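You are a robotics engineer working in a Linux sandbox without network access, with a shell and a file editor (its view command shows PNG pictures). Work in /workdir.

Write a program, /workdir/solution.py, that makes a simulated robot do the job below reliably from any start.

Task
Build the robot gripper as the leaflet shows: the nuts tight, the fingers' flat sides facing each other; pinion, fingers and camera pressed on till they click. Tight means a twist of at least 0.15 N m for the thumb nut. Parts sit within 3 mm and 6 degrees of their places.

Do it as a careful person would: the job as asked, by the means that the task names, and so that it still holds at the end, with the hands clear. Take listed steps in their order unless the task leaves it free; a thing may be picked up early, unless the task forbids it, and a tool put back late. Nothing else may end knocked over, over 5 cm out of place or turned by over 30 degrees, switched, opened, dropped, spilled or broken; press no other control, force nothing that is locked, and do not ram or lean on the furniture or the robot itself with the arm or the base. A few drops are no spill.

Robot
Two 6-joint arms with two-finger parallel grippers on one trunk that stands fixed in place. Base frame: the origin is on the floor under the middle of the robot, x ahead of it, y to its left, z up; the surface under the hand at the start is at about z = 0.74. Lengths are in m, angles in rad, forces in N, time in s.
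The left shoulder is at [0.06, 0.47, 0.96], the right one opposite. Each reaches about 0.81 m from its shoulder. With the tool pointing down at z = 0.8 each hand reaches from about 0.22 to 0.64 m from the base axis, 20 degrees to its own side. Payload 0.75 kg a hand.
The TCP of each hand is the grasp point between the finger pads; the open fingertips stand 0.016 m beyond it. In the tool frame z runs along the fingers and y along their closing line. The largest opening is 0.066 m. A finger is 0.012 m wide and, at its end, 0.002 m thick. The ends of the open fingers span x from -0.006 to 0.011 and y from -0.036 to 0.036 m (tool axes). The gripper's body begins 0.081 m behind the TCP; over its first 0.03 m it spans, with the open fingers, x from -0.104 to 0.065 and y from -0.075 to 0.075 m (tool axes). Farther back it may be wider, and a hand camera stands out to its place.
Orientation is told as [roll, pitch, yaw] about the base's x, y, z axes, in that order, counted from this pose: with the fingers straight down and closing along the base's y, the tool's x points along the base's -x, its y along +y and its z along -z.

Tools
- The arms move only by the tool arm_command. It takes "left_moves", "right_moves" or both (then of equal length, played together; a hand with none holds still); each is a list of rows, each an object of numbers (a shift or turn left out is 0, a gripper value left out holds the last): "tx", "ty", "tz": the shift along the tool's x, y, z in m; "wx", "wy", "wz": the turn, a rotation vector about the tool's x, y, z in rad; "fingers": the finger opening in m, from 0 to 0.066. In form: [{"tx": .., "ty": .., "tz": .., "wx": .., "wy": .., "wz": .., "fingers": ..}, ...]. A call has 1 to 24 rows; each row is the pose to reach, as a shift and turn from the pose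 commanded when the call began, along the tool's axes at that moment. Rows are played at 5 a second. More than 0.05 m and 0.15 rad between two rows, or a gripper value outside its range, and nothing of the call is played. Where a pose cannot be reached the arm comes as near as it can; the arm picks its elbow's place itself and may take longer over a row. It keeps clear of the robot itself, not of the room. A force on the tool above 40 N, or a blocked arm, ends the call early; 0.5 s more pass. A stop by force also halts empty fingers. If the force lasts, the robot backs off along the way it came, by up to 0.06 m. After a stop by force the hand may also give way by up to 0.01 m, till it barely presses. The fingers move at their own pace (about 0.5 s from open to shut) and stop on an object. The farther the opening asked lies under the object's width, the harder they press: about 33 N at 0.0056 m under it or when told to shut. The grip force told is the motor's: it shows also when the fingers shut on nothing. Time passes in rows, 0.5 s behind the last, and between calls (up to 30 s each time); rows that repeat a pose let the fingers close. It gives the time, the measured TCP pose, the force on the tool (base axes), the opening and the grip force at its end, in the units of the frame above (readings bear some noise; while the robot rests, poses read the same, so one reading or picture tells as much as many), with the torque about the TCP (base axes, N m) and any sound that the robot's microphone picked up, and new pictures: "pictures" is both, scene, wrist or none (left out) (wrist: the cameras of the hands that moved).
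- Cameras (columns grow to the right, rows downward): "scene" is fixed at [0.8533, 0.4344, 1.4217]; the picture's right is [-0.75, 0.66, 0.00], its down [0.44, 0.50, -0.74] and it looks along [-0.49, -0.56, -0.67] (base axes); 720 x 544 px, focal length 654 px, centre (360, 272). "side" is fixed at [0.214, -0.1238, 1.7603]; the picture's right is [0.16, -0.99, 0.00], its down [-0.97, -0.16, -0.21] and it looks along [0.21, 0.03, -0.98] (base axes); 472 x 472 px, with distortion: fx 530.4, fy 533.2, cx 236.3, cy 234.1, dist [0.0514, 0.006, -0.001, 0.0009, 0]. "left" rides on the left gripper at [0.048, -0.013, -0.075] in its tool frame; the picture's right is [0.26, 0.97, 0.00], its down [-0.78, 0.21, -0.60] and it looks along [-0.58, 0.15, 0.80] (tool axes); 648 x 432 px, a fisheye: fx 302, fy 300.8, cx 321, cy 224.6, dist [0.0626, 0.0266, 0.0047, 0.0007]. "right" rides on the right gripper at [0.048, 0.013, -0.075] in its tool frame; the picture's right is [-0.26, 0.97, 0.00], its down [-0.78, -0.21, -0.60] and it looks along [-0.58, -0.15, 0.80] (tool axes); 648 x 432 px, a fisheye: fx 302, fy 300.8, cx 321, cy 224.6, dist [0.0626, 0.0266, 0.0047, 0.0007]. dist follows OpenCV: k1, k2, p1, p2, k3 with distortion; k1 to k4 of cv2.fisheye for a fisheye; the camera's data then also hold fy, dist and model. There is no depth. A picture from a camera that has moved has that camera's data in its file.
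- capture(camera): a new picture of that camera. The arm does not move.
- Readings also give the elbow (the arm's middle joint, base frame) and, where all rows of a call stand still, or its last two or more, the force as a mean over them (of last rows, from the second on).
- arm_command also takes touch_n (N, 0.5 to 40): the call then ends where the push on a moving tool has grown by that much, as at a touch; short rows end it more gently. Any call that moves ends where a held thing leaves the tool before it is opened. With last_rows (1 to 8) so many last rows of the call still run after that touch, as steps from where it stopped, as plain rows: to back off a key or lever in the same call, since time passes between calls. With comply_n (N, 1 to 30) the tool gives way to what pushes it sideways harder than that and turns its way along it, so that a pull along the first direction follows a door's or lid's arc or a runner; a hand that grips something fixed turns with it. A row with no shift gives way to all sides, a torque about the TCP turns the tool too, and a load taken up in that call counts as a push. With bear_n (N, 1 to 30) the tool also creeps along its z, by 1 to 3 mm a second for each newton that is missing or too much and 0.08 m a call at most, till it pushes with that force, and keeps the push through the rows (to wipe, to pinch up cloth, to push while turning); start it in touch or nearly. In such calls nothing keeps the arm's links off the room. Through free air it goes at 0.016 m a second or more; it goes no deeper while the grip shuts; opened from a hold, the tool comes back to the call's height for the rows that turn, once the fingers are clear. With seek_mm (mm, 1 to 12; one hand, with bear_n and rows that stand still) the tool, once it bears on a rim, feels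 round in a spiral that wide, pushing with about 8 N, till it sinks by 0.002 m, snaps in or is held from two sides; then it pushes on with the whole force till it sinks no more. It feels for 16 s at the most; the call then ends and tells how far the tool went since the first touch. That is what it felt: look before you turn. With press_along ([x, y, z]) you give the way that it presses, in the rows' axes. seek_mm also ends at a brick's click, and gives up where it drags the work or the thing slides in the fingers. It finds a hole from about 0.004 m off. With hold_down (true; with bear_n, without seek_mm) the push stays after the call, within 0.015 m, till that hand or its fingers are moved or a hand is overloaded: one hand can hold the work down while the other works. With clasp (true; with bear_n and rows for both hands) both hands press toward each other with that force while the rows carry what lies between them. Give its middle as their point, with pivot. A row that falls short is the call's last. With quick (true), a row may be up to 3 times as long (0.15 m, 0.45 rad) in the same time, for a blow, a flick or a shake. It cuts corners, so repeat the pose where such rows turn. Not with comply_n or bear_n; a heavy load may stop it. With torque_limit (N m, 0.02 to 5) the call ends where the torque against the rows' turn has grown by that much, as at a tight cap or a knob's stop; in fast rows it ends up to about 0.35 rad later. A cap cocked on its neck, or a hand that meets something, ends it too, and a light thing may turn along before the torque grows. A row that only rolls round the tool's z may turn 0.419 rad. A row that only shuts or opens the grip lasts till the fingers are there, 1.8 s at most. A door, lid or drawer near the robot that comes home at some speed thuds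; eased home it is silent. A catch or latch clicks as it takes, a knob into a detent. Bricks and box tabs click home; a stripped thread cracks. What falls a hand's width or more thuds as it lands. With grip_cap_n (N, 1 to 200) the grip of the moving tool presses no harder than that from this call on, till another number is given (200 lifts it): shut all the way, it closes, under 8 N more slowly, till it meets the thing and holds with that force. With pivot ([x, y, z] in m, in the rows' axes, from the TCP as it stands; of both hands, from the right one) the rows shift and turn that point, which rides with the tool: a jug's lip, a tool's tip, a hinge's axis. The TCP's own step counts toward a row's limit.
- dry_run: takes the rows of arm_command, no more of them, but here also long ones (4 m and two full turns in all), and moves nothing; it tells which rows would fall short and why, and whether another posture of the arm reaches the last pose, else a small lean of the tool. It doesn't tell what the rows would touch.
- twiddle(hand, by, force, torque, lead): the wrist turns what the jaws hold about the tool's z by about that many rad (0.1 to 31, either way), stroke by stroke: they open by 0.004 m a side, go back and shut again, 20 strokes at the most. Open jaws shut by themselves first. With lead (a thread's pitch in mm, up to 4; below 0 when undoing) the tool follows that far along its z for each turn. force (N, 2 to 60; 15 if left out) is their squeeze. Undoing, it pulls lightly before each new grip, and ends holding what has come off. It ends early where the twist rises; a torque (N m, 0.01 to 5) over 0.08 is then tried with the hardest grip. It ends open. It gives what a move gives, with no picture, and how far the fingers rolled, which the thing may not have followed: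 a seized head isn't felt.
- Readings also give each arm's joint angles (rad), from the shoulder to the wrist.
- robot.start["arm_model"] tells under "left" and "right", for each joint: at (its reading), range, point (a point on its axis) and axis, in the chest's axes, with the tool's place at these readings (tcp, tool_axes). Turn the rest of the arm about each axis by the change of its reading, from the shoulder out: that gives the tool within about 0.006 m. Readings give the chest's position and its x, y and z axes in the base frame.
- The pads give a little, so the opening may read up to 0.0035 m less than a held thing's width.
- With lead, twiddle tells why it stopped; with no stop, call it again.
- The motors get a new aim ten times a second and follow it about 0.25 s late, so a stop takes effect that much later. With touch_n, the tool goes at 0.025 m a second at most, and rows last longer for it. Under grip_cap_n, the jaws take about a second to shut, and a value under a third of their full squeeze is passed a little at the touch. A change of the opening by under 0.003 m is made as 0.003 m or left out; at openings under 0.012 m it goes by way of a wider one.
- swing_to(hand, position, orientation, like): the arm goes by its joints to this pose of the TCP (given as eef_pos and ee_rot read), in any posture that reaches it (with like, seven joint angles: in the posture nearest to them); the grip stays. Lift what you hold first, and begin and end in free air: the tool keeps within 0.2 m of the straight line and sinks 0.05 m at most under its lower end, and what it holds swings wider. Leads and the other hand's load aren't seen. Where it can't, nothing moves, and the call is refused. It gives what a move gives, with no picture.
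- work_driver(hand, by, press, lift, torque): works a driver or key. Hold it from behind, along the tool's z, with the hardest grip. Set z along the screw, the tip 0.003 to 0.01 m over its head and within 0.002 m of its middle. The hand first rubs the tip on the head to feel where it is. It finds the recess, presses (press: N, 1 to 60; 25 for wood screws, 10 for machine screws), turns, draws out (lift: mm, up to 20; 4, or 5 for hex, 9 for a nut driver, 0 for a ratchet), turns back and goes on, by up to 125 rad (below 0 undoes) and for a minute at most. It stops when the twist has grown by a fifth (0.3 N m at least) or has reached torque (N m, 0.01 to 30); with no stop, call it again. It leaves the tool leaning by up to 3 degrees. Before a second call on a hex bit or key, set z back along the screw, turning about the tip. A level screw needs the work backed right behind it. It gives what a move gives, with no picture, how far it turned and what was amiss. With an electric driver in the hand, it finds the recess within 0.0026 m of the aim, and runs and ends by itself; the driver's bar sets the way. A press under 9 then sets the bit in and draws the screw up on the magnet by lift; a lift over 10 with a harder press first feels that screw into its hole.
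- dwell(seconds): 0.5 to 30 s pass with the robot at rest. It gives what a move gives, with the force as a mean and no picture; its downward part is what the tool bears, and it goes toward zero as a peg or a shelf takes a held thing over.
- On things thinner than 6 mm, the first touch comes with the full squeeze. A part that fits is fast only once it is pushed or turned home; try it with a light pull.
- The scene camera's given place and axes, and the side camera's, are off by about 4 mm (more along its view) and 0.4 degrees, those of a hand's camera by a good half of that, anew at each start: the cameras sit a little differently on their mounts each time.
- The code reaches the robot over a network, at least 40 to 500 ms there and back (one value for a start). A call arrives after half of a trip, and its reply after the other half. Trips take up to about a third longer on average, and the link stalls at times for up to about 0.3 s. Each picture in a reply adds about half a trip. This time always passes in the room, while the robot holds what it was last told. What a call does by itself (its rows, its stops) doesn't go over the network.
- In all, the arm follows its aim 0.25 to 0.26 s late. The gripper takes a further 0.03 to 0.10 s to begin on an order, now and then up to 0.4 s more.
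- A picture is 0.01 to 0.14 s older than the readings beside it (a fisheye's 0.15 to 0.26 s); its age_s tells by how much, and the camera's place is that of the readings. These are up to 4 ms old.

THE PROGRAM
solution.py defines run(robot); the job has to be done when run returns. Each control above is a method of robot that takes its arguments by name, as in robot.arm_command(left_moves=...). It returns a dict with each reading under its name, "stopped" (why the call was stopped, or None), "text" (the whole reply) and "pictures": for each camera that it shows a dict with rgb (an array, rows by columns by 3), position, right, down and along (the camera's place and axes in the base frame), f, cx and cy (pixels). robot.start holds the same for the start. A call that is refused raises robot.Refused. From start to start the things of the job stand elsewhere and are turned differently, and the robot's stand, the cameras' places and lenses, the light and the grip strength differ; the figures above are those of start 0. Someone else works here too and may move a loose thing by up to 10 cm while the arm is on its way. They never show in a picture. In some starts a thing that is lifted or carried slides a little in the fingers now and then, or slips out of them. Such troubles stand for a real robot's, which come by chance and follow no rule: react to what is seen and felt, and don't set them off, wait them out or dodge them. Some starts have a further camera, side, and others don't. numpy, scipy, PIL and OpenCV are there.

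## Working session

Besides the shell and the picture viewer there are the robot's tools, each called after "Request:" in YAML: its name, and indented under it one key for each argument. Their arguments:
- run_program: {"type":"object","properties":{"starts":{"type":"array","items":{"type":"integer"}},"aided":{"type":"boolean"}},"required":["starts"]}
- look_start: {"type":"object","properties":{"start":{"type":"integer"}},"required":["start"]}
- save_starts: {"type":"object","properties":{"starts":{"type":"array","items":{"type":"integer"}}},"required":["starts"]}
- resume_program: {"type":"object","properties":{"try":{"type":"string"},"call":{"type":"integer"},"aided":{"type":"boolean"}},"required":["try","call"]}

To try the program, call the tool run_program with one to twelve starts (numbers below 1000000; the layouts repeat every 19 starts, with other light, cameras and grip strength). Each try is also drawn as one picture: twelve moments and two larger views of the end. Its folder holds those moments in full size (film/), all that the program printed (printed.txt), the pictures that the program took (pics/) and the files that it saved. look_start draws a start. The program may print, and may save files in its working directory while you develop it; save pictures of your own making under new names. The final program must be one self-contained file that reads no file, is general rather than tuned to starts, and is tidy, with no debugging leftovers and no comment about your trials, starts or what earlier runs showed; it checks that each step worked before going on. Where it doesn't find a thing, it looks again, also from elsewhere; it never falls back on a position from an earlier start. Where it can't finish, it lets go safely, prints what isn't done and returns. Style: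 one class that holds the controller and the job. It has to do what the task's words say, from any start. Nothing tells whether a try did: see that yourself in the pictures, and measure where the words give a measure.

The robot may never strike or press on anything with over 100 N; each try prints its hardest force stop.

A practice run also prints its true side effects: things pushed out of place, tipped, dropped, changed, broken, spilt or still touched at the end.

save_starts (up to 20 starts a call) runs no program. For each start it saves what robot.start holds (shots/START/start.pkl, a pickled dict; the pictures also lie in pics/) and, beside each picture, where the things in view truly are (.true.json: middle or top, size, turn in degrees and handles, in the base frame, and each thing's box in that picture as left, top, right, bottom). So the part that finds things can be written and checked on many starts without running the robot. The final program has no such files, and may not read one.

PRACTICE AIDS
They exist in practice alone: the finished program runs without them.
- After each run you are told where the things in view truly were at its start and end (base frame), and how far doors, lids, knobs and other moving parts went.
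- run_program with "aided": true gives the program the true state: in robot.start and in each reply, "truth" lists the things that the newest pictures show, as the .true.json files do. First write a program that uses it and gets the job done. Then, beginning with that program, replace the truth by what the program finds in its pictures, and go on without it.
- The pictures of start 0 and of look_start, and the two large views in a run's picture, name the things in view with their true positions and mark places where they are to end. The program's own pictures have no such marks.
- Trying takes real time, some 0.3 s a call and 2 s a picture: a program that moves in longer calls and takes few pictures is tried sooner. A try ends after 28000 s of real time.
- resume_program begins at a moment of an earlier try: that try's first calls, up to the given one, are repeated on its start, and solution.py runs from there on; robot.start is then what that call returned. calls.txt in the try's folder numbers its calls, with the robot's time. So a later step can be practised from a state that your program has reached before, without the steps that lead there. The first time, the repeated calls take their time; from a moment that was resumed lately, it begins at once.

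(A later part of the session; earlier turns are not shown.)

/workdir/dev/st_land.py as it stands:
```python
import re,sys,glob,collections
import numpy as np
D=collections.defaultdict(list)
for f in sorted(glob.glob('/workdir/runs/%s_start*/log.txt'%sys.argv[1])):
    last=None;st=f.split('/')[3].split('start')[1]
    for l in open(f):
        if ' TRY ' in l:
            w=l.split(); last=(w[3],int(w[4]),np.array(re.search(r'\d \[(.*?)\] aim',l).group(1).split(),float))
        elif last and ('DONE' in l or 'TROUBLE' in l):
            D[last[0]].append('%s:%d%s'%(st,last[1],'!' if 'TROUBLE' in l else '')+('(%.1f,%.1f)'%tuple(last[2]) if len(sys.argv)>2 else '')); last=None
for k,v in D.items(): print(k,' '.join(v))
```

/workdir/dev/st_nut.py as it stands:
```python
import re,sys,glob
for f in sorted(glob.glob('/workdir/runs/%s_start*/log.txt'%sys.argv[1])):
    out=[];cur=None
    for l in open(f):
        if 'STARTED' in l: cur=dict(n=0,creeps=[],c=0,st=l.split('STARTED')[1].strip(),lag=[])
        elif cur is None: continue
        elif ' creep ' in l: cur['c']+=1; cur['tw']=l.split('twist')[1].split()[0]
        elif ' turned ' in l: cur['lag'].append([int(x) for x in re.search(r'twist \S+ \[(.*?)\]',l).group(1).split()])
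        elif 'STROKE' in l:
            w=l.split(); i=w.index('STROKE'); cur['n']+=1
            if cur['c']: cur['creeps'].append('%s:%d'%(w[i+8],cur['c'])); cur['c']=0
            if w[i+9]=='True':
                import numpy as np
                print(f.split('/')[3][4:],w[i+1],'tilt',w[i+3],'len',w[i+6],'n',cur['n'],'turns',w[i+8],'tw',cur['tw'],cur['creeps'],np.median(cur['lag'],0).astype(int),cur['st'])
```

Request:
run_program:
  starts: [24,25,26,28,30,31,32,33,34,35,36,37]

```text
start 24: the program ran to its end; ended at 1781 s after 617 calls; force stops 0; side effects: none; picture: runs/037_start24/film.png
truly, at the start (base frame, m): servo middle [0.444, 0.032, 0.776], turned -175.0 degrees; rack track middle [0.348, 0.213, 0.758], turned -101.0 degrees; rack middle [0.562, -0.385, 0.763], turned -75.0 degrees; keeper strip middle [0.506, 0.115, 0.764], turned -90.0 degrees; fingertip pad middle [0.344, -0.221, 0.761], turned -52.0 degrees; rack middle [0.465, -0.352, 0.763], turned 14.0 degrees; keeper strip middle [0.552, 0.115, 0.764], turned -90.0 degrees; fingertip pad middle [0.387, -0.36, 0.761], turned -72.0 degrees; pinion middle [0.457, 0.133, 0.758], turned -112.0 degrees; finger middle [0.433, -0.255, 0.782], turned -90.0 degrees; finger middle [0.433, -0.31, 0.782], turned -90.0 degrees; thumb nut middle [0.525, -0.213, 0.758], turned 46.0 degrees; thumb nut middle [0.554, -0.109, 0.758], turned -105.0 degrees; thumb nut middle [0.373, -0.448, 0.758], turned -84.0 degrees; thumb nut middle [0.321, -0.453, 0.758], turned -81.0 degrees; wrist camera middle [0.583, -0.039, 0.761], turned -86.0 degrees
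truly, at the end (base frame, m): servo middle [0.463, -0.11, 0.782], turned -90.0 degrees; rack track middle [0.464, -0.1, 0.8], turned 90.0 degrees; rack middle [0.459, -0.089, 0.811], turned -90.0 degrees; keeper strip middle [0.44, -0.099, 0.809], turned -90.0 degrees; fingertip pad middle [0.464, -0.127, 0.874], turned -90.0 degrees; rack middle [0.468, -0.11, 0.811], turned 90.0 degrees; keeper strip middle [0.485, -0.1, 0.809], turned -90.0 degrees; fingertip pad middle [0.464, -0.072, 0.874], turned -90.0 degrees; pinion middle [0.463, -0.099, 0.809], turned -112.0 degrees; finger middle [0.464, -0.131, 0.848], turned 90.0 degrees; finger middle [0.464, -0.068, 0.848], turned -90.0 degrees; thumb nut middle [0.486, -0.038, 0.819], turned 129.0 degrees; thumb nut middle [0.486, -0.162, 0.819], turned -128.0 degrees; thumb nut middle [0.441, -0.038, 0.819], turned 91.0 degrees; thumb nut middle [0.441, -0.162, 0.819], turned -101.0 degrees; wrist camera middle [0.414, -0.1, 0.781], turned -90.0 degrees
done 16 troubles 0 calls 617 time 1781

start 25: the program ran to its end; ended at 1945 s after 672 calls; force stops 0; side effects: none; picture: runs/037_start25/film.png
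truly, at the start (base frame, m): servo middle [0.579, 0.176, 0.776], turned -25.0 degrees; rack track middle [0.413, 0.098, 0.758], turned -12.0 degrees; rack middle [0.415, -0.296, 0.763], turned 131.0 degrees; keeper strip middle [0.556, 0.065, 0.764], turned -90.0 degrees; fingertip pad middle [0.615, -0.402, 0.761], turned -179.0 degrees; rack middle [0.559, -0.379, 0.763], turned 84.0 degrees; keeper strip middle [0.602, 0.065, 0.764], turned -90.0 degrees; fingertip pad middle [0.496, -0.502, 0.761], turned 178.0 degrees; pinion middle [0.396, -0.065, 0.758], turned 19.0 degrees; finger middle [0.483, -0.305, 0.782], turned -90.0 degrees; finger middle [0.483, -0.36, 0.782], turned -90.0 degrees; thumb nut middle [0.611, -0.265, 0.758], turned 76.0 degrees; thumb nut middle [0.377, -0.357, 0.758], turned 143.0 degrees; thumb nut middle [0.432, -0.37, 0.758], turned 18.0 degrees; thumb nut middle [0.48, -0.259, 0.758], turned 56.0 degrees; wrist camera middle [0.433, -0.022, 0.771], turned 124.0 degrees
truly, at the end (base frame, m): servo middle [0.514, -0.161, 0.782], turned -90.0 degrees; rack track middle [0.514, -0.15, 0.8], turned -90.0 degrees; rack middle [0.519, -0.16, 0.811], turned 90.0 degrees; keeper strip middle [0.537, -0.15, 0.809], turned 90.0 degrees; fingertip pad middle [0.514, -0.177, 0.874], turned -90.0 degrees; rack middle [0.51, -0.139, 0.811], turned -90.0 degrees; keeper strip middle [0.491, -0.15, 0.809], turned -90.0 degrees; fingertip pad middle [0.514, -0.122, 0.874], turned 90.0 degrees; pinion middle [0.514, -0.15, 0.809], turned 20.0 degrees; finger middle [0.514, -0.181, 0.848], turned 90.0 degrees; finger middle [0.514, -0.118, 0.848], turned -90.0 degrees; thumb nut middle [0.536, -0.088, 0.819], turned 117.0 degrees; thumb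 nut middle [0.491, -0.088, 0.819], turned -116.0 degrees; thumb nut middle [0.536, -0.212, 0.819], turned -6.0 degrees; thumb nut middle [0.491, -0.212, 0.819], turned 34.0 degrees; wrist camera middle [0.464, -0.15, 0.781], turned 89.0 degrees
done 16 troubles 0 calls 672 time 1945

start 26: the program ran to its end; ended at 1726 s after 612 calls; force stops 0; side effects: none; picture: runs/037_start26/film.png
truly, at the start (base frame, m): servo middle [0.31, -0.126, 0.776], turned -43.0 degrees; rack track middle [0.298, 0.065, 0.758], turned -90.0 degrees; rack middle [0.418, -0.506, 0.757], turned 125.0 degrees; keeper strip middle [0.456, 0.065, 0.764], turned -90.0 degrees; fingertip pad middle [0.258, -0.329, 0.761], turned 156.0 degrees; rack middle [0.559, -0.446, 0.754], turned -46.0 degrees; keeper strip middle [0.502, 0.065, 0.764], turned -90.0 degrees; fingertip pad middle [0.295, -0.396, 0.761], turned -94.0 degrees; pinion middle [0.471, -0.058, 0.758], turned -67.0 degrees; finger middle [0.383, -0.305, 0.782], turned -90.0 degrees; finger middle [0.383, -0.36, 0.782], turned -90.0 degrees; thumb nut middle [0.344, -0.399, 0.758], turned -9.0 degrees; thumb nut middle [0.508, -0.191, 0.758], turned -15.0 degrees; thumb nut middle [0.475, -0.116, 0.758], turned 40.0 degrees; thumb nut middle [0.303, -0.197, 0.758], turned -84.0 degrees; wrist camera middle [0.306, 0.191, 0.771], turned 28.0 degrees
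truly, at the end (base frame, m): servo middle [0.415, -0.16, 0.782], turned -90.0 degrees; rack track middle [0.415, -0.148, 0.8], turned -90.0 degrees; rack middle [0.41, -0.138, 0.811], turned -90.0 degrees; keeper strip middle [0.392, -0.148, 0.809], turned -90.0 degrees; fingertip pad middle [0.415, -0.176, 0.874], turned 90.0 degrees; rack middle [0.419, -0.159, 0.811], turned 90.0 degrees; keeper strip middle [0.437, -0.148, 0.809], turned -90.0 degrees; fingertip pad middle [0.415, -0.121, 0.874], turned -90.0 degrees; pinion middle [0.415, -0.149, 0.809], turned -65.0 degrees; finger middle [0.415, -0.181, 0.848], turned 90.0 degrees; finger middle [0.415, -0.117, 0.848], turned -90.0 degrees; thumb nut middle [0.392, -0.211, 0.819], turned -35.0 degrees; thumb nut middle [0.437, -0.086, 0.819], turned -10.0 degrees; thumb nut middle [0.392, -0.087, 0.819], turned 46.0 degrees; thumb nut middle [0.437, -0.21, 0.819], turned -99.0 degrees; wrist camera middle [0.365, -0.149, 0.781], turned 89.0 degrees
done 16 troubles 1 calls 612 time 1726

start 28: the program ran to its end; ended at 1704 s after 624 calls; force stops 0; side effects: none; picture: runs/037_start28/film.png
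truly, at the start (base frame, m): servo middle [0.481, 0.228, 0.776], turned -98.0 degrees; rack track middle [0.298, 0.115, 0.758], turned -90.0 degrees; rack middle [0.54, -0.4, 0.763], turned -8.0 degrees; keeper strip middle [0.456, 0.115, 0.764], turned -90.0 degrees; fingertip pad middle [0.501, -0.085, 0.761], turned 163.0 degrees; rack middle [0.454, -0.297, 0.763], turned 11.0 degrees; keeper strip middle [0.502, 0.115, 0.764], turned -90.0 degrees; fingertip pad middle [0.271, -0.341, 0.761], turned -10.0 degrees; pinion middle [0.323, 0.255, 0.758], turned -167.0 degrees; finger middle [0.383, -0.255, 0.782], turned -90.0 degrees; finger middle [0.383, -0.31, 0.782], turned -90.0 degrees; thumb nut middle [0.281, -0.108, 0.758], turned -57.0 degrees; thumb nut middle [0.522, -0.331, 0.758], turned 19.0 degrees; thumb nut middle [0.343, -0.211, 0.758], turned -151.0 degrees; thumb nut middle [0.306, -0.299, 0.758], turned -55.0 degrees; wrist camera middle [0.375, 0.134, 0.771], turned 13.0 degrees
truly, at the end (base frame, m): servo middle [0.414, -0.11, 0.782], turned -90.0 degrees; rack track middle [0.414, -0.099, 0.8], turned -89.0 degrees; rack middle [0.41, -0.089, 0.811], turned -89.0 degrees; keeper strip middle [0.436, -0.099, 0.809], turned -90.0 degrees; fingertip pad middle [0.414, -0.072, 0.874], turned -89.0 degrees; rack middle [0.418, -0.11, 0.811], turned 91.0 degrees; keeper strip middle [0.391, -0.099, 0.809], turned -90.0 degrees; fingertip pad middle [0.414, -0.127, 0.874], turned -89.0 degrees; pinion middle [0.414, -0.099, 0.809], turned 118.0 degrees; finger middle [0.414, -0.131, 0.848], turned 91.0 degrees; finger middle [0.414, -0.068, 0.848], turned -90.0 degrees; thumb nut middle [0.436, -0.037, 0.819], turned -18.0 degrees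; thumb nut middle [0.392, -0.161, 0.819], turned -8.0 degrees; thumb nut middle [0.437, -0.161, 0.819], turned -178.0 degrees; thumb nut middle [0.391, -0.037, 0.819], turned -69.0 degrees; wrist camera middle [0.365, -0.1, 0.781], turned -90.0 degrees
done 16 troubles 1 calls 624 time 1704

start 30: the program ran to its end; ended at 2195 s after 728 calls; force stops 0; side effects: none; picture: runs/037_start30/film.png
truly, at the start (base frame, m): servo middle [0.373, 0.054, 0.776], turned 89.0 degrees; rack track middle [0.331, 0.192, 0.758], turned -100.0 degrees; rack middle [0.321, -0.012, 0.763], turned 166.0 degrees; keeper strip middle [0.506, 0.315, 0.764], turned -90.0 degrees; fingertip pad middle [0.324, 0.069, 0.761], turned 119.0 degrees; rack middle [0.347, -0.235, 0.763], turned -156.0 degrees; keeper strip middle [0.552, 0.315, 0.764], turned -90.0 degrees; fingertip pad middle [0.372, -0.077, 0.761], turned 166.0 degrees; pinion middle [0.558, 0.479, 0.748], turned -78.0 degrees; finger middle [0.433, -0.055, 0.782], turned -90.0 degrees; finger middle [0.433, -0.11, 0.782], turned -90.0 degrees; thumb nut middle [0.489, -0.004, 0.758], turned -155.0 degrees; thumb nut middle [0.523, -0.275, 0.75], turned 3.0 degrees; thumb nut middle [0.307, -0.151, 0.758], turned -160.0 degrees; thumb nut middle [0.474, -0.147, 0.758], turned -164.0 degrees; wrist camera middle [0.458, 0.293, 0.771], turned -42.0 degrees
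truly, at the end (base frame, m): servo middle [0.464, 0.088, 0.782], turned -90.0 degrees; rack track middle [0.465, 0.099, 0.8], turned 90.0 degrees; rack middle [0.469, 0.089, 0.811], turned 90.0 degrees; keeper strip middle [0.487, 0.099, 0.809], turned 90.0 degrees; fingertip pad middle [0.465, 0.072, 0.874], turned -90.0 degrees; rack middle [0.46, 0.111, 0.811], turned -91.0 degrees; keeper strip middle [0.442, 0.099, 0.809], turned -90.0 degrees; fingertip pad middle [0.465, 0.127, 0.874], turned 90.0 degrees; pinion middle [0.464, 0.099, 0.809], turned 164.0 degrees; finger middle [0.465, 0.068, 0.848], turned 90.0 degrees; finger middle [0.465, 0.132, 0.848], turned -90.0 degrees; thumb nut middle [0.487, 0.161, 0.819], turned -170.0 degrees; thumb nut middle [0.442, 0.161, 0.819], turned -106.0 degrees; thumb nut middle [0.486, 0.037, 0.819], turned -113.0 degrees; thumb nut middle [0.441, 0.037, 0.819], turned -106.0 degrees; wrist camera middle [0.415, 0.099, 0.781], turned -90.0 degrees
done 16 troubles 2 calls 728 time 2194

start 31: the program ran to its end; ended at 2271 s after 721 calls; force stops 0; side effects: none; picture: runs/037_start31/film.png
truly, at the start (base frame, m): servo middle [0.32, 0.038, 0.776], turned -15.0 degrees; rack track middle [0.376, 0.191, 0.758], turned -49.0 degrees; rack middle [0.531, 0.018, 0.763], turned 60.0 degrees; keeper strip middle [0.506, 0.215, 0.764], turned -90.0 degrees; fingertip pad middle [0.307, -0.347, 0.761], turned 13.0 degrees; rack middle [0.298, -0.093, 0.763], turned 89.0 degrees; keeper strip middle [0.552, 0.215, 0.764], turned -90.0 degrees; fingertip pad middle [0.472, -0.111, 0.761], turned -56.0 degrees; pinion middle [0.6, 0.104, 0.748], turned 124.0 degrees; finger middle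 [0.433, -0.155, 0.782], turned -90.0 degrees; finger middle [0.433, -0.21, 0.782], turned -90.0 degrees; thumb nut middle [0.46, -0.337, 0.758], turned 35.0 degrees; thumb nut middle [0.548, -0.229, 0.758], turned -22.0 degrees; thumb nut middle [0.383, -0.123, 0.758], turned -115.0 degrees; thumb nut middle [0.62, -0.337, 0.748], turned 36.0 degrees; wrist camera middle [0.531, 0.322, 0.771], turned 163.0 degrees
truly, at the end (base frame, m): servo middle [0.464, -0.01, 0.782], turned -90.0 degrees; rack track middle [0.464, 0.001, 0.8], turned 90.0 degrees; rack middle [0.46, 0.011, 0.811], turned -90.0 degrees; keeper strip middle [0.487, 0.001, 0.809], turned 90.0 degrees; fingertip pad middle [0.464, 0.027, 0.874], turned -90.0 degrees; rack middle [0.469, -0.011, 0.811], turned 90.0 degrees; keeper strip middle [0.442, 0.0, 0.809], turned -90.0 degrees; fingertip pad middle [0.465, -0.028, 0.874], turned -90.0 degrees; pinion middle [0.464, 0.001, 0.809], turned -34.0 degrees; finger middle [0.464, -0.032, 0.848], turned 90.0 degrees; finger middle [0.465, 0.032, 0.848], turned -90.0 degrees; thumb nut middle [0.441, 0.063, 0.819], turned 108.0 degrees; thumb nut middle [0.487, -0.061, 0.819], turned 37.0 degrees; thumb nut middle [0.486, 0.063, 0.819], turned -93.0 degrees; thumb nut middle [0.442, -0.061, 0.819], turned 174.0 degrees; wrist camera middle [0.415, 0.001, 0.781], turned 90.0 degrees
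done 16 troubles 1 calls 721 time 2271

start 32: the program ran to its end; ended at 1919 s after 677 calls; force stops 0; side effects: none; picture: runs/037_start32/film.png
truly, at the start (base frame, m): servo middle [0.352, -0.091, 0.776], turned 10.0 degrees; rack track middle [0.349, 0.191, 0.758], turned -47.0 degrees; rack middle [0.322, -0.188, 0.763], turned 4.0 degrees; keeper strip middle [0.506, 0.115, 0.764], turned -90.0 degrees; fingertip pad middle [0.394, -0.399, 0.761], turned 37.0 degrees; rack middle [0.401, -0.214, 0.763], turned 163.0 degrees; keeper strip middle [0.552, 0.115, 0.764], turned -90.0 degrees; fingertip pad middle [0.304, -0.313, 0.761], turned 4.0 degrees; pinion middle [0.455, 0.128, 0.758], turned 25.0 degrees; finger middle [0.433, -0.255, 0.782], turned -90.0 degrees; finger middle [0.433, -0.31, 0.782], turned -90.0 degrees; thumb nut middle [0.474, -0.374, 0.758], turned -23.0 degrees; thumb nut middle [0.528, -0.179, 0.758], turned 170.0 degrees; thumb nut middle [0.605, -0.121, 0.748], turned 73.0 degrees; thumb nut middle [0.393, -0.456, 0.758], turned -168.0 degrees; wrist camera middle [0.566, -0.076, 0.771], turned -137.0 degrees
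truly, at the end (base frame, m): servo middle [0.464, -0.11, 0.782], turned -90.0 degrees; rack track middle [0.463, -0.099, 0.8], turned -90.0 degrees; rack middle [0.459, -0.087, 0.811], turned -90.0 degrees; keeper strip middle [0.485, -0.099, 0.809], turned -90.0 degrees; fingertip pad middle [0.463, -0.071, 0.874], turned -90.0 degrees; rack middle [0.467, -0.11, 0.811], turned 90.0 degrees; keeper strip middle [0.44, -0.099, 0.809], turned 90.0 degrees; fingertip pad middle [0.463, -0.127, 0.874], turned -90.0 degrees; pinion middle [0.463, -0.099, 0.809], turned 28.0 degrees; finger middle [0.463, -0.131, 0.848], turned 90.0 degrees; finger middle [0.463, -0.066, 0.848], turned -90.0 degrees; thumb nut middle [0.441, -0.038, 0.819], turned 92.0 degrees; thumb nut middle [0.486, -0.161, 0.819], turned 166.0 degrees; thumb nut middle [0.486, -0.037, 0.819], turned 1.0 degrees; thumb nut middle [0.441, -0.162, 0.819], turned -163.0 degrees; wrist camera middle [0.414, -0.1, 0.781], turned 90.0 degrees
done 16 troubles 0 calls 677 time 1919

start 33: the program ran to its end; ended at 1939 s after 667 calls; force stops 0; side effects: none; picture: runs/037_start33/film.png
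truly, at the start (base frame, m): servo middle [0.573, -0.148, 0.776], turned -58.0 degrees; rack track middle [0.36, 0.315, 0.758], turned 97.0 degrees; rack middle [0.335, -0.046, 0.763], turned -36.0 degrees; keeper strip middle [0.506, 0.215, 0.764], turned -90.0 degrees; fingertip pad middle [0.391, -0.182, 0.761], turned -173.0 degrees; rack middle [0.566, -0.386, 0.752], turned -170.0 degrees; keeper strip middle [0.552, 0.215, 0.764], turned -90.0 degrees; fingertip pad middle [0.291, -0.337, 0.761], turned 63.0 degrees; pinion middle [0.479, 0.343, 0.758], turned 80.0 degrees; finger middle [0.433, -0.155, 0.782], turned -90.0 degrees; finger middle [0.433, -0.21, 0.782], turned -90.0 degrees; thumb nut middle [0.574, 0.059, 0.758], turned -115.0 degrees; thumb nut middle [0.539, -0.075, 0.758], turned -59.0 degrees; thumb nut middle [0.419, -0.254, 0.758], turned 115.0 degrees; thumb nut middle [0.473, -0.343, 0.758], turned 109.0 degrees; wrist camera middle [0.304, 0.078, 0.771], turned 44.0 degrees
truly, at the end (base frame, m): servo middle [0.464, -0.01, 0.782], turned -90.0 degrees; rack track middle [0.464, 0.001, 0.8], turned -90.0 degrees; rack middle [0.468, -0.01, 0.811], turned 90.0 degrees; keeper strip middle [0.486, 0.001, 0.809], turned -90.0 degrees; fingertip pad middle [0.463, -0.027, 0.874], turned 90.0 degrees; rack middle [0.46, 0.011, 0.811], turned -90.0 degrees; keeper strip middle [0.442, 0.001, 0.809], turned -90.0 degrees; fingertip pad middle [0.464, 0.027, 0.874], turned -90.0 degrees; pinion middle [0.464, 0.001, 0.809], turned 104.0 degrees; finger middle [0.464, -0.031, 0.848], turned 90.0 degrees; finger middle [0.464, 0.032, 0.848], turned -90.0 degrees; thumb nut middle [0.486, 0.063, 0.819], turned -79.0 degrees; thumb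 nut middle [0.486, -0.061, 0.819], turned 14.0 degrees; thumb nut middle [0.441, 0.063, 0.819], turned -114.0 degrees; thumb nut middle [0.441, -0.061, 0.819], turned 118.0 degrees; wrist camera middle [0.414, 0.001, 0.781], turned -90.0 degrees
done 16 troubles 0 calls 667 time 1939

start 34: the program ran to its end; ended at 1749 s after 660 calls; force stops 0; side effects: none; picture: runs/037_start34/film.png
truly, at the start (base frame, m): servo middle [0.313, 0.135, 0.776], turned 119.0 degrees; rack track middle [0.336, 0.289, 0.758], turned -69.0 degrees; rack middle [0.32, 0.007, 0.763], turned -126.0 degrees; keeper strip middle [0.506, 0.215, 0.764], turned -90.0 degrees; fingertip pad middle [0.291, -0.29, 0.761], turned -47.0 degrees; rack middle [0.348, -0.095, 0.763], turned -43.0 degrees; keeper strip middle [0.552, 0.215, 0.764], turned -90.0 degrees; fingertip pad middle [0.391, -0.221, 0.761], turned -2.0 degrees; pinion middle [0.476, 0.341, 0.758], turned 102.0 degrees; finger middle [0.433, -0.155, 0.782], turned -90.0 degrees; finger middle [0.433, -0.21, 0.782], turned -90.0 degrees; thumb nut middle [0.47, -0.17, 0.758], turned 102.0 degrees; thumb nut middle [0.565, -0.184, 0.758], turned -147.0 degrees; thumb nut middle [0.557, -0.079, 0.758], turned -128.0 degrees; thumb nut middle [0.426, -0.357, 0.758], turned 45.0 degrees; wrist camera middle [0.363, 0.14, 0.771], turned -56.0 degrees
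truly, at the end (base frame, m): servo middle [0.464, -0.011, 0.782], turned -90.0 degrees; rack track middle [0.464, 0.0, 0.8], turned 90.0 degrees; rack middle [0.46, 0.01, 0.811], turned -89.0 degrees; keeper strip middle [0.487, 0.0, 0.809], turned 90.0 degrees; fingertip pad middle [0.464, 0.027, 0.874], turned -89.0 degrees; rack middle [0.469, -0.011, 0.811], turned 91.0 degrees; keeper strip middle [0.442, 0.0, 0.809], turned -90.0 degrees; fingertip pad middle [0.465, -0.027, 0.874], turned -90.0 degrees; pinion middle [0.464, 0.0, 0.809], turned -158.0 degrees; finger middle [0.465, -0.032, 0.848], turned 90.0 degrees; finger middle [0.464, 0.031, 0.848], turned -89.0 degrees; thumb nut middle [0.487, -0.062, 0.819], turned 128.0 degrees; thumb nut middle [0.442, 0.062, 0.819], turned -147.0 degrees; thumb nut middle [0.487, 0.062, 0.819], turned 117.0 degrees; thumb nut middle [0.442, -0.062, 0.819], turned 65.0 degrees; wrist camera middle [0.415, 0.0, 0.78], turned 90.0 degrees
done 16 troubles 1 calls 660 time 1749

start 35: the program ran to its end; ended at 1882 s after 646 calls; force stops 0; side effects: none; picture: runs/037_start35/film.png
truly, at the start (base frame, m): servo middle [0.386, 0.023, 0.776], turned 28.0 degrees; rack track middle [0.383, 0.098, 0.758], turned -171.0 degrees; rack middle [0.524, -0.389, 0.763], turned 37.0 degrees; keeper strip middle [0.506, 0.065, 0.764], turned -90.0 degrees; fingertip pad middle [0.549, -0.144, 0.761], turned -135.0 degrees; rack middle [0.592, -0.523, 0.754], turned -74.0 degrees; keeper strip middle [0.552, 0.065, 0.764], turned -90.0 degrees; fingertip pad middle [0.535, -0.238, 0.761], turned -113.0 degrees; pinion middle [0.408, -0.027, 0.758], turned -131.0 degrees; finger middle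 [0.433, -0.305, 0.782], turned -90.0 degrees; finger middle [0.433, -0.36, 0.782], turned -90.0 degrees; thumb nut middle [0.481, -0.285, 0.758], turned -23.0 degrees; thumb nut middle [0.349, -0.144, 0.758], turned 9.0 degrees; thumb nut middle [0.295, -0.294, 0.758], turned 103.0 degrees; thumb nut middle [0.39, -0.521, 0.75], turned 115.0 degrees; wrist camera middle [0.495, -0.049, 0.771], turned 5.0 degrees
truly, at the end (base frame, m): servo middle [0.464, -0.16, 0.782], turned -90.0 degrees; rack track middle [0.464, -0.15, 0.8], turned -90.0 degrees; rack middle [0.469, -0.161, 0.811], turned 90.0 degrees; keeper strip middle [0.486, -0.149, 0.809], turned -90.0 degrees; fingertip pad middle [0.464, -0.121, 0.874], turned 90.0 degrees; rack middle [0.46, -0.137, 0.811], turned -90.0 degrees; keeper strip middle [0.441, -0.15, 0.809], turned -90.0 degrees; fingertip pad middle [0.464, -0.177, 0.874], turned -90.0 degrees; pinion middle [0.464, -0.149, 0.809], turned -134.0 degrees; finger middle [0.464, -0.182, 0.848], turned 90.0 degrees; finger middle [0.464, -0.116, 0.848], turned -90.0 degrees; thumb nut middle [0.486, -0.211, 0.819], turned -42.0 degrees; thumb nut middle [0.486, -0.087, 0.819], turned 79.0 degrees; thumb nut middle [0.441, -0.087, 0.819], turned 92.0 degrees; thumb nut middle [0.441, -0.211, 0.819], turned 120.0 degrees; wrist camera middle [0.414, -0.15, 0.781], turned -90.0 degrees
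done 16 troubles 0 calls 646 time 1882

start 36: the program ran to its end; ended at 2043 s after 748 calls; force stops 2, the hardest at 40 N; side effects: none; picture: runs/037_start36/film.png
truly, at the start (base frame, m): servo middle [0.331, -0.031, 0.776], turned 92.0 degrees; rack track middle [0.317, 0.27, 0.758], turned 81.0 degrees; rack middle [0.404, -0.261, 0.763], turned 30.0 degrees; keeper strip middle [0.506, 0.215, 0.764], turned -90.0 degrees; fingertip pad middle [0.483, -0.3, 0.761], turned 6.0 degrees; rack middle [0.365, -0.332, 0.763], turned -170.0 degrees; keeper strip middle [0.552, 0.215, 0.764], turned -90.0 degrees; fingertip pad middle [0.596, -0.023, 0.746], turned 108.0 degrees; pinion middle [0.309, 0.019, 0.758], turned -149.0 degrees; finger middle [0.433, -0.155, 0.782], turned -90.0 degrees; finger middle [0.433, -0.21, 0.782], turned -90.0 degrees; thumb nut middle [0.551, 0.046, 0.758], turned 120.0 degrees; thumb nut middle [0.49, -0.238, 0.758], turned -124.0 degrees; thumb nut middle [0.331, -0.278, 0.758], turned -71.0 degrees; thumb nut middle [0.549, -0.375, 0.75], turned 175.0 degrees; wrist camera middle [0.388, 0.193, 0.771], turned 138.0 degrees
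truly, at the end (base frame, m): servo middle [0.464, -0.011, 0.782], turned -90.0 degrees; rack track middle [0.464, 0.0, 0.8], turned -90.0 degrees; rack middle [0.468, -0.012, 0.811], turned 90.0 degrees; keeper strip middle [0.442, 0.0, 0.809], turned 90.0 degrees; fingertip pad middle [0.464, 0.027, 0.874], turned -90.0 degrees; rack middle [0.459, 0.011, 0.811], turned -90.0 degrees; keeper strip middle [0.487, 0.0, 0.809], turned -90.0 degrees; fingertip pad middle [0.464, -0.029, 0.874], turned 91.0 degrees; pinion middle [0.464, 0.0, 0.809], turned 91.0 degrees; finger middle [0.464, -0.033, 0.848], turned 91.0 degrees; finger middle [0.464, 0.032, 0.848], turned -90.0 degrees; thumb nut middle [0.487, 0.062, 0.819], turned 16.0 degrees; thumb nut middle [0.486, -0.062, 0.819], turned -44.0 degrees; thumb nut middle [0.442, 0.062, 0.819], turned -163.0 degrees; thumb nut middle [0.441, -0.062, 0.819], turned 176.0 degrees; wrist camera middle [0.415, 0.001, 0.781], turned 91.0 degrees
done 16 troubles 5 calls 748 time 2043

start 37: the program ran to its end; ended at 1745 s after 659 calls; force stops 0; side effects: none; picture: runs/037_start37/film.png
truly, at the start (base frame, m): servo middle [0.353, 0.354, 0.776], turned 156.0 degrees; rack track middle [0.349, 0.18, 0.758], turned -112.0 degrees; rack middle [0.56, -0.224, 0.763], turned 153.0 degrees; keeper strip middle [0.506, 0.215, 0.764], turned -90.0 degrees; fingertip pad middle [0.37, -0.031, 0.761], turned -169.0 degrees; rack middle [0.313, -0.365, 0.763], turned 108.0 degrees; keeper strip middle [0.552, 0.215, 0.764], turned -90.0 degrees; fingertip pad middle [0.444, -0.28, 0.761], turned 59.0 degrees; pinion middle [0.603, 0.114, 0.748], turned 59.0 degrees; finger middle [0.433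, -0.155, 0.782], turned -90.0 degrees; finger middle [0.433, -0.21, 0.782], turned -90.0 degrees; thumb nut middle [0.311, -0.294, 0.758], turned -112.0 degrees; thumb nut middle [0.373, -0.319, 0.758], turned 147.0 degrees; thumb nut middle [0.371, 0.051, 0.758], turned 30.0 degrees; thumb nut middle [0.364, -0.108, 0.758], turned -71.0 degrees; wrist camera middle [0.423, 0.291, 0.771], turned 42.0 degrees
truly, at the end (base frame, m): servo middle [0.464, -0.011, 0.782], turned -90.0 degrees; rack track middle [0.464, 0.001, 0.8], turned -90.0 degrees; rack middle [0.468, -0.009, 0.811], turned 90.0 degrees; keeper strip middle [0.487, 0.001, 0.809], turned 90.0 degrees; fingertip pad middle [0.464, -0.026, 0.874], turned -90.0 degrees; rack middle [0.459, 0.012, 0.811], turned -90.0 degrees; keeper strip middle [0.441, 0.001, 0.809], turned -90.0 degrees; fingertip pad middle [0.463, 0.028, 0.874], turned -90.0 degrees; pinion middle [0.464, 0.0, 0.809], turned 87.0 degrees; finger middle [0.464, -0.03, 0.848], turned 90.0 degrees; finger middle [0.464, 0.033, 0.848], turned -90.0 degrees; thumb nut middle [0.442, 0.063, 0.819], turned 167.0 degrees; thumb nut middle [0.441, -0.061, 0.819], turned -86.0 degrees; thumb nut middle [0.487, 0.062, 0.819], turned -158.0 degrees; thumb nut middle [0.486, -0.062, 0.819], turned -155.0 degrees; wrist camera middle [0.415, 0.001, 0.78], turned 90.0 degrees
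done 16 troubles 0 calls 659 time 1745
```

```bash
cd /workdir; cp -r src tmp/src_037; grep -E "TROUBLE" runs/037_*/log.txt | cut -c1-220; python dev/st_nut.py 037 | cut -c1-130; python dev/st_land.py 037
```

```text
runs/037_start26/log.txt:[143 408] TROUBLE the keeper does not go on
runs/037_start28/log.txt:[555 1525] TROUBLE the pad is not where it was seen
runs/037_start30/log.txt:[255 782] TROUBLE the nut is not where it was seen
runs/037_start30/log.txt:[676 2043] TROUBLE the pad does not go on
runs/037_start31/log.txt:[151 491] TROUBLE the rack is not where it was seen
runs/037_start34/log.txt:[52 163] TROUBLE the track is not where it was seen
runs/037_start36/log.txt:[34 131] TROUBLE the nut is not where it was seen
runs/037_start36/log.txt:[48 172] TROUBLE the nut is not where it was seen
runs/037_start36/log.txt:[60 206] TROUBLE the right arm was stopped: stopped in row 4 (right hand): the force on the tool passed its limit at 40 N (the readings are from after the stop); the commanded pose is now the mea
runs/037_start36/log.txt:[209 581] TROUBLE the keeper does not go on
runs/037_start36/log.txt:[241 661] TROUBLE the left arm was stopped: stopped in row 1 (left hand): the force on the tool passed its limit at 40 N (the readings are from after the stop); the commanded pose is now the meas
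start24 right tilt 20 len 18 n 17 turns 6.03 tw 0.32 ['6.03:1'] [ 3 18 -1  2 -2  8] [-1.   0.3  5.5] 2
start24 right tilt 0 len 40 n 7 turns 6.12 tw 0.31 ['6.12:2'] [  0 -12   5   1  -4   5] [0.6 0.2 6.4] 18
start24 right tilt 0 len 40 n 7 turns 6.14 tw 0.32 ['6.14:4'] [  0 -12   4   2  -3   6] [ 0.  -0.2  6.2] 18
start24 right tilt 0 len 40 n 7 turns 6.13 tw 0.30 ['6.13:3'] [ 2 -8  2  1  1  5] [ 0.3 -0.   5. ] 18
start25 right tilt 37 len 18 n 17 turns 6.15 tw 0.27 ['6.15:1'] [ 0 16  2  3 -1  4] [-0.8 -0.1  6.3] 10
start25 right tilt 0 len 40 n 8 turns 6.17 tw 0.32 ['6.17:2'] [  0 -11   5   1  -1   5] [-0.4  0.4  5.7] 16
start25 right tilt 12 len 23 n 13 turns 6.12 tw 0.30 ['6.12:1'] [ 3 22 -9 -2  6  5] [-0.8  0.3  5.6] 14
start25 right tilt 0 len 40 n 7 turns 6.13 tw 0.28 ['6.13:3'] [ -1 -12   7   1  -3   6] [-0.2  0.   4.3] 18
start26 right tilt 0 len 40 n 8 turns 6.20 tw 0.28 ['6.20:1'] [  0 -10   2   1   0   5] [-0.  -0.1  6.8] 14
start26 right tilt 0 len 40 n 7 turns 6.15 tw 0.27 ['6.15:5'] [ -2 -11   8   0  -4   5] [-0.5 -0.5  5.7] 18
start26 right tilt 0 len 40 n 8 turns 6.22 tw 0.29 ['6.22:1'] [ -1 -11   7   0  -2   5] [-0.1 -0.1  5.5] 16
start26 right tilt 0 len 40 n 8 turns 6.21 tw 0.33 ['6.21:2'] [  0 -10  11   0  -7   8] [-0.1 -0.   5.6] 18
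start28 right tilt 12 len 22 n 14 turns 6.25 tw 0.31 ['6.14:7', '6.25:2'] [ 2 16  0  1 -3  6] [-0.3 -0.1  6.4] 14
start28 right tilt 0 len 40 n 8 turns 6.21 tw 0.27 ['6.21:1'] [  1 -11   7   0  -4   8] [-0.1 -0.3  5.7] 18
start28 right tilt 0 len 40 n 8 turns 6.26 tw 0.26 ['6.16:7', '6.26:2'] [  0 -10   3   0   0   6] [0.2 0.5 6.3] 18
start28 right tilt 0 len 40 n 8 turns 6.20 tw 0.35 ['6.16:7', '6.20:2'] [ 1 -5  2  0  0  9] [ 0.3 -0.1  5.1] 18
start30 left tilt 0 len 40 n 7 turns 6.11 tw 0.27 ['6.11:1'] [-1 -9  3  1 -3  6] [ 0.5 -0.1  4.7] 18
start30 left tilt 29 len 17 n 17 turns 6.12 tw 0.28 ['6.12:2'] [  2  24 -14   3   8   0] [-0.5  0.3  5.7] 15
start30 left tilt 0 len 40 n 8 turns 6.26 tw 0.26 ['6.16:7', '6.26:1'] [ 0 -8  2  0  2  9] [-0.2  0.   5.5] 18
start30 left tilt 12 len 23 n 13 turns 6.15 tw 0.39 ['6.15:1'] [-1 17 -3 -1  0  4] [-0.9  0.1  5.6] 10
start31 left tilt 20 len 20 n 15 turns 6.13 tw 0.37 ['6.13:3'] [  0  22 -13  -1   7   0] [ 0.  -0.5  5.3] 13
start31 right tilt 12 len 20 n 15 turns 6.31 tw 0.47 ['6.31:1'] [ 2 21 -7 -2  1  5] [-0.9 -0.1  5.5] 16
start31 left tilt 1 len 40 n 8 turns 6.19 tw 0.28 ['5.85:7', '6.19:1'] [  0 -17  18   1 -13   7] [ 0.  -0.2  5.9] 3
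start31 right tilt 0 len 40 n 7 turns 6.05 tw 0.27 ['6.05:4'] [  1 -14  10  -1  -6  11] [-0.7 -0.2  4.9] 14
start32 right tilt 28 len 18 n 17 turns 6.05 tw 0.28 ['6.05:2'] [  0  23 -13   3   9   1] [ 0.6 -0.1  5.7] 4
start32 right tilt 0 len 40 n 8 turns 6.19 tw 0.26 ['6.19:2'] [  1 -12   5   0  -1   5] [0.4 0.3 5. ] 15
start32 right tilt 0 len 40 n 8 turns 6.17 tw 0.28 ['6.17:3'] [  1 -11   1   1  -1   8] [0.4 0.1 6.1] 14
start32 right tilt 0 len 40 n 8 turns 6.15 tw 0.36 ['6.15:1'] [ 2 -8  5  0  0  4] [0.5 0.1 4.8] 15
start33 left tilt 29 len 20 n 15 turns 6.07 tw 0.27 ['6.07:1'] [  1  20 -11   5   6  -4] [ 0.3 -0.5  5.7] 6
start33 right tilt 20 len 19 n 17 turns 6.31 tw 0.39 ['6.31:4'] [ 0 17  2  3 -2  4] [ 0.3 -0.1  5.1] 5
start33 left tilt 0 len 40 n 8 turns 6.12 tw 0.27 ['6.12:3'] [  0 -14   7   1  -3   6] [-0.3  0.3  5.5] 3
start33 right tilt 0 len 40 n 8 turns 6.20 tw 0.30 ['6.20:1'] [  0 -12   3   0   2   8] [0.4 0.6 7.4] 14
start34 left tilt 20 len 20 n 15 turns 6.11 tw 0.27 ['6.11:1'] [ 0 20 -7 -2  5  3] [ 0.8 -0.9  5.7] 4
start34 right tilt 20 len 19 n 17 turns 6.28 tw 0.29 ['6.28:2'] [ 3 20 -5 -1  1  8] [ 0.3 -0.1  6.6] 1
start34 left tilt 0 len 40 n 8 turns 6.15 tw 0.31 ['6.15:2'] [  1 -10   0  -2   0   9] [-0.8 -0.5  6.1] 0
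start34 right tilt 0 len 40 n 8 turns 6.16 tw 0.26 ['6.16:3'] [  0 -10   0   1   0   8] [-0.   0.4  6.4] 16
start35 right tilt 12 len 23 n 13 turns 6.04 tw 0.27 ['6.04:3'] [ 4 17 -2 -1 -1  8] [-1.2  0.4  7.1] 12
start35 right tilt 0 len 40 n 7 turns 6.12 tw 0.29 ['6.12:2'] [-2 -9  5  2 -1  6] [-0.6  0.   5.7] 18
start35 right tilt 0 len 40 n 7 turns 6.15 tw 0.29 ['6.15:6'] [ -1 -13   3   1   0   6] [-0.   0.3  6.2] 18
start35 right tilt 0 len 40 n 8 turns 6.19 tw 0.31 ['6.19:1'] [ 2 -8  4  0  0 10] [0.4 0.2 5.3] 15
start36 left tilt 20 len 20 n 15 turns 6.13 tw 0.30 ['6.13:3'] [ 2 20 -5  1  3  4] [-0.3 -0.9  6.3] 4
start36 right tilt 20 len 21 n 14 turns 6.05 tw 0.28 ['5.52:7', '6.05:4'] [ 2 24 -8  1  4 12] [-0.5 -0.1  5. ] 15
start36 left tilt 0 len 40 n 8 turns 6.15 tw 0.31 ['6.15:2'] [  0 -17  15   0  -7   6] [-0.7 -0.6  6.2] 3
start36 right tilt 0 len 40 n 8 turns 6.08 tw 0.33 ['6.08:1'] [  0 -10   6   1  -5   2] [-0.4  0.2  5.9] 14
start37 left tilt 20 len 22 n 14 turns 6.18 tw 0.28 ['6.18:2'] [ -1  22 -11   6   9   2] [-0.  -0.   5.5] 7
start37 right tilt 20 len 19 n 16 turns 6.31 tw 0.28 ['6.31:1'] [ 4 18  3 -1 -5 10] [-0.1 -0.5  5. ] 11
start37 left tilt 0 len 40 n 8 turns 6.17 tw 0.31 ['6.17:2'] [ 0 -7 -4  0  2  3] [-0.3 -0.4  5.7] 0
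start37 right tilt 0 len 40 n 8 turns 6.18 tw 0.36 ['6.16:7', '6.18:2'] [  0 -12   1   4   2   6] [-0.   0.   5.5] 18
servo 24:2 25:4 26:2 28:2 30:2 31:2 32:2 33:2 34:2 35:2 36:3 37:2
track 24:2 25:3 26:2 28:2 30:2 31:4 32:2 33:4 34:2 35:2 36:5 37:2
pinion 24:2 25:4 26:2 28:2 30:2 31:2 32:2 33:4 34:8 35:5 36:5 37:2
rack 24:2 24:2 25:2 25:3 26:2 26:2 28:2 28:2 30:2 30:2 31:2 31:2 32:3 32:2 33:2 33:3 34:3 34:2 35:2 35:2 36:2 36:2 37:2 37:2
keeper 24:3 24:2 25:2 25:2 26:4! 26:2 26:2 28:2 28:2 30:2 30:2 31:2 31:2 32:3 32:2 33:2 33:2 34:3 34:2 35:7 35:5 36:20! 36:4 36:2 37:2 37:3
nut 24:2 24:2 24:2 24:2 25:2 25:2 25:2 25:2 26:2 26:2 26:2 26:2 28:2 28:2 28:2 28:2 30:2 30:2 30:2 30:2 31:2 31:2 31:2 31:3 32:2 32:2 32:2 32:2 33:2 33:2 33:2 33:3 34:2 34:2 34:2 34:2 35:4 35:2 35:2 35:2 36:2 36:2 36:2 36:2 37:2 37:2 37:2 37:2
finger 24:4 24:2 25:3 25:4 26:2 26:2 28:6 28:6 30:3 30:3 31:3 31:3 32:3 32:2 33:2 33:2 34:2 34:2 35:2 35:4 36:5 36:4 37:2 37:2
pad 24:2 24:2 25:2 25:2 26:2 26:2 28:2 28:2 30:4 30:20! 30:2 31:2 31:2 32:2 32:2 33:3 33:2 34:3 34:3 35:2 35:3 36:2 36:2 37:2 37:3
camera 24:2 25:2 26:3 28:2 30:2 31:2 32:2 33:3 34:3 35:4 36:2 37:2
```

View /workdir/runs/037_start36/film.png

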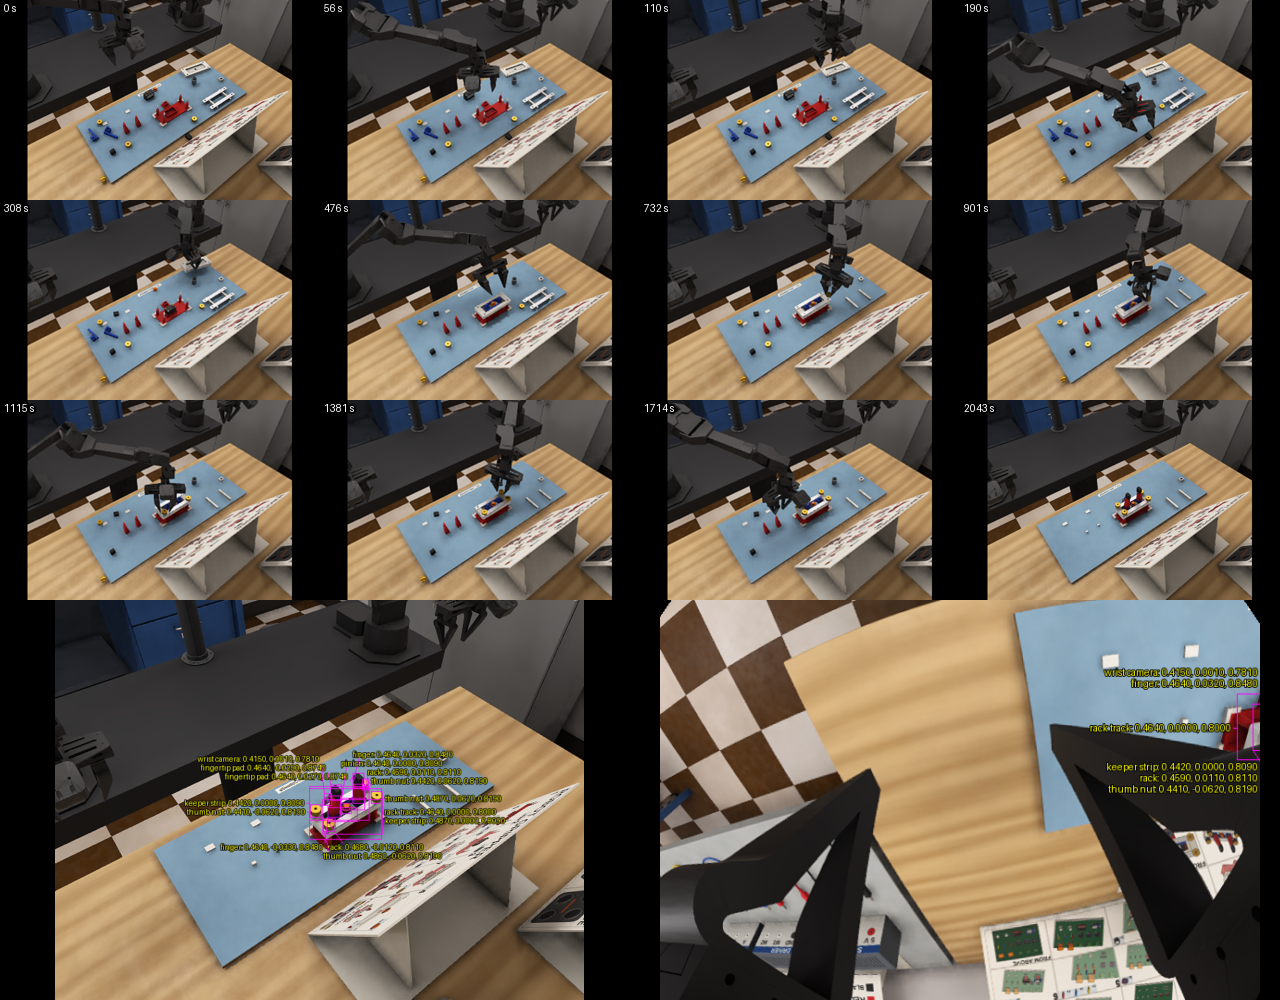

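```bash
cd /workdir && python dev/build.py tmp/final.py && wc tmp/final.py && ls
```

```text
unused attr None
2264 lines; longest 137 over 130: [889, 1258, 1278, 1336, 1510, 1677]
  2263  16131 126559 tmp/final.py
dev
pics
runs
shots
solution.py
src
start0
tmp
```

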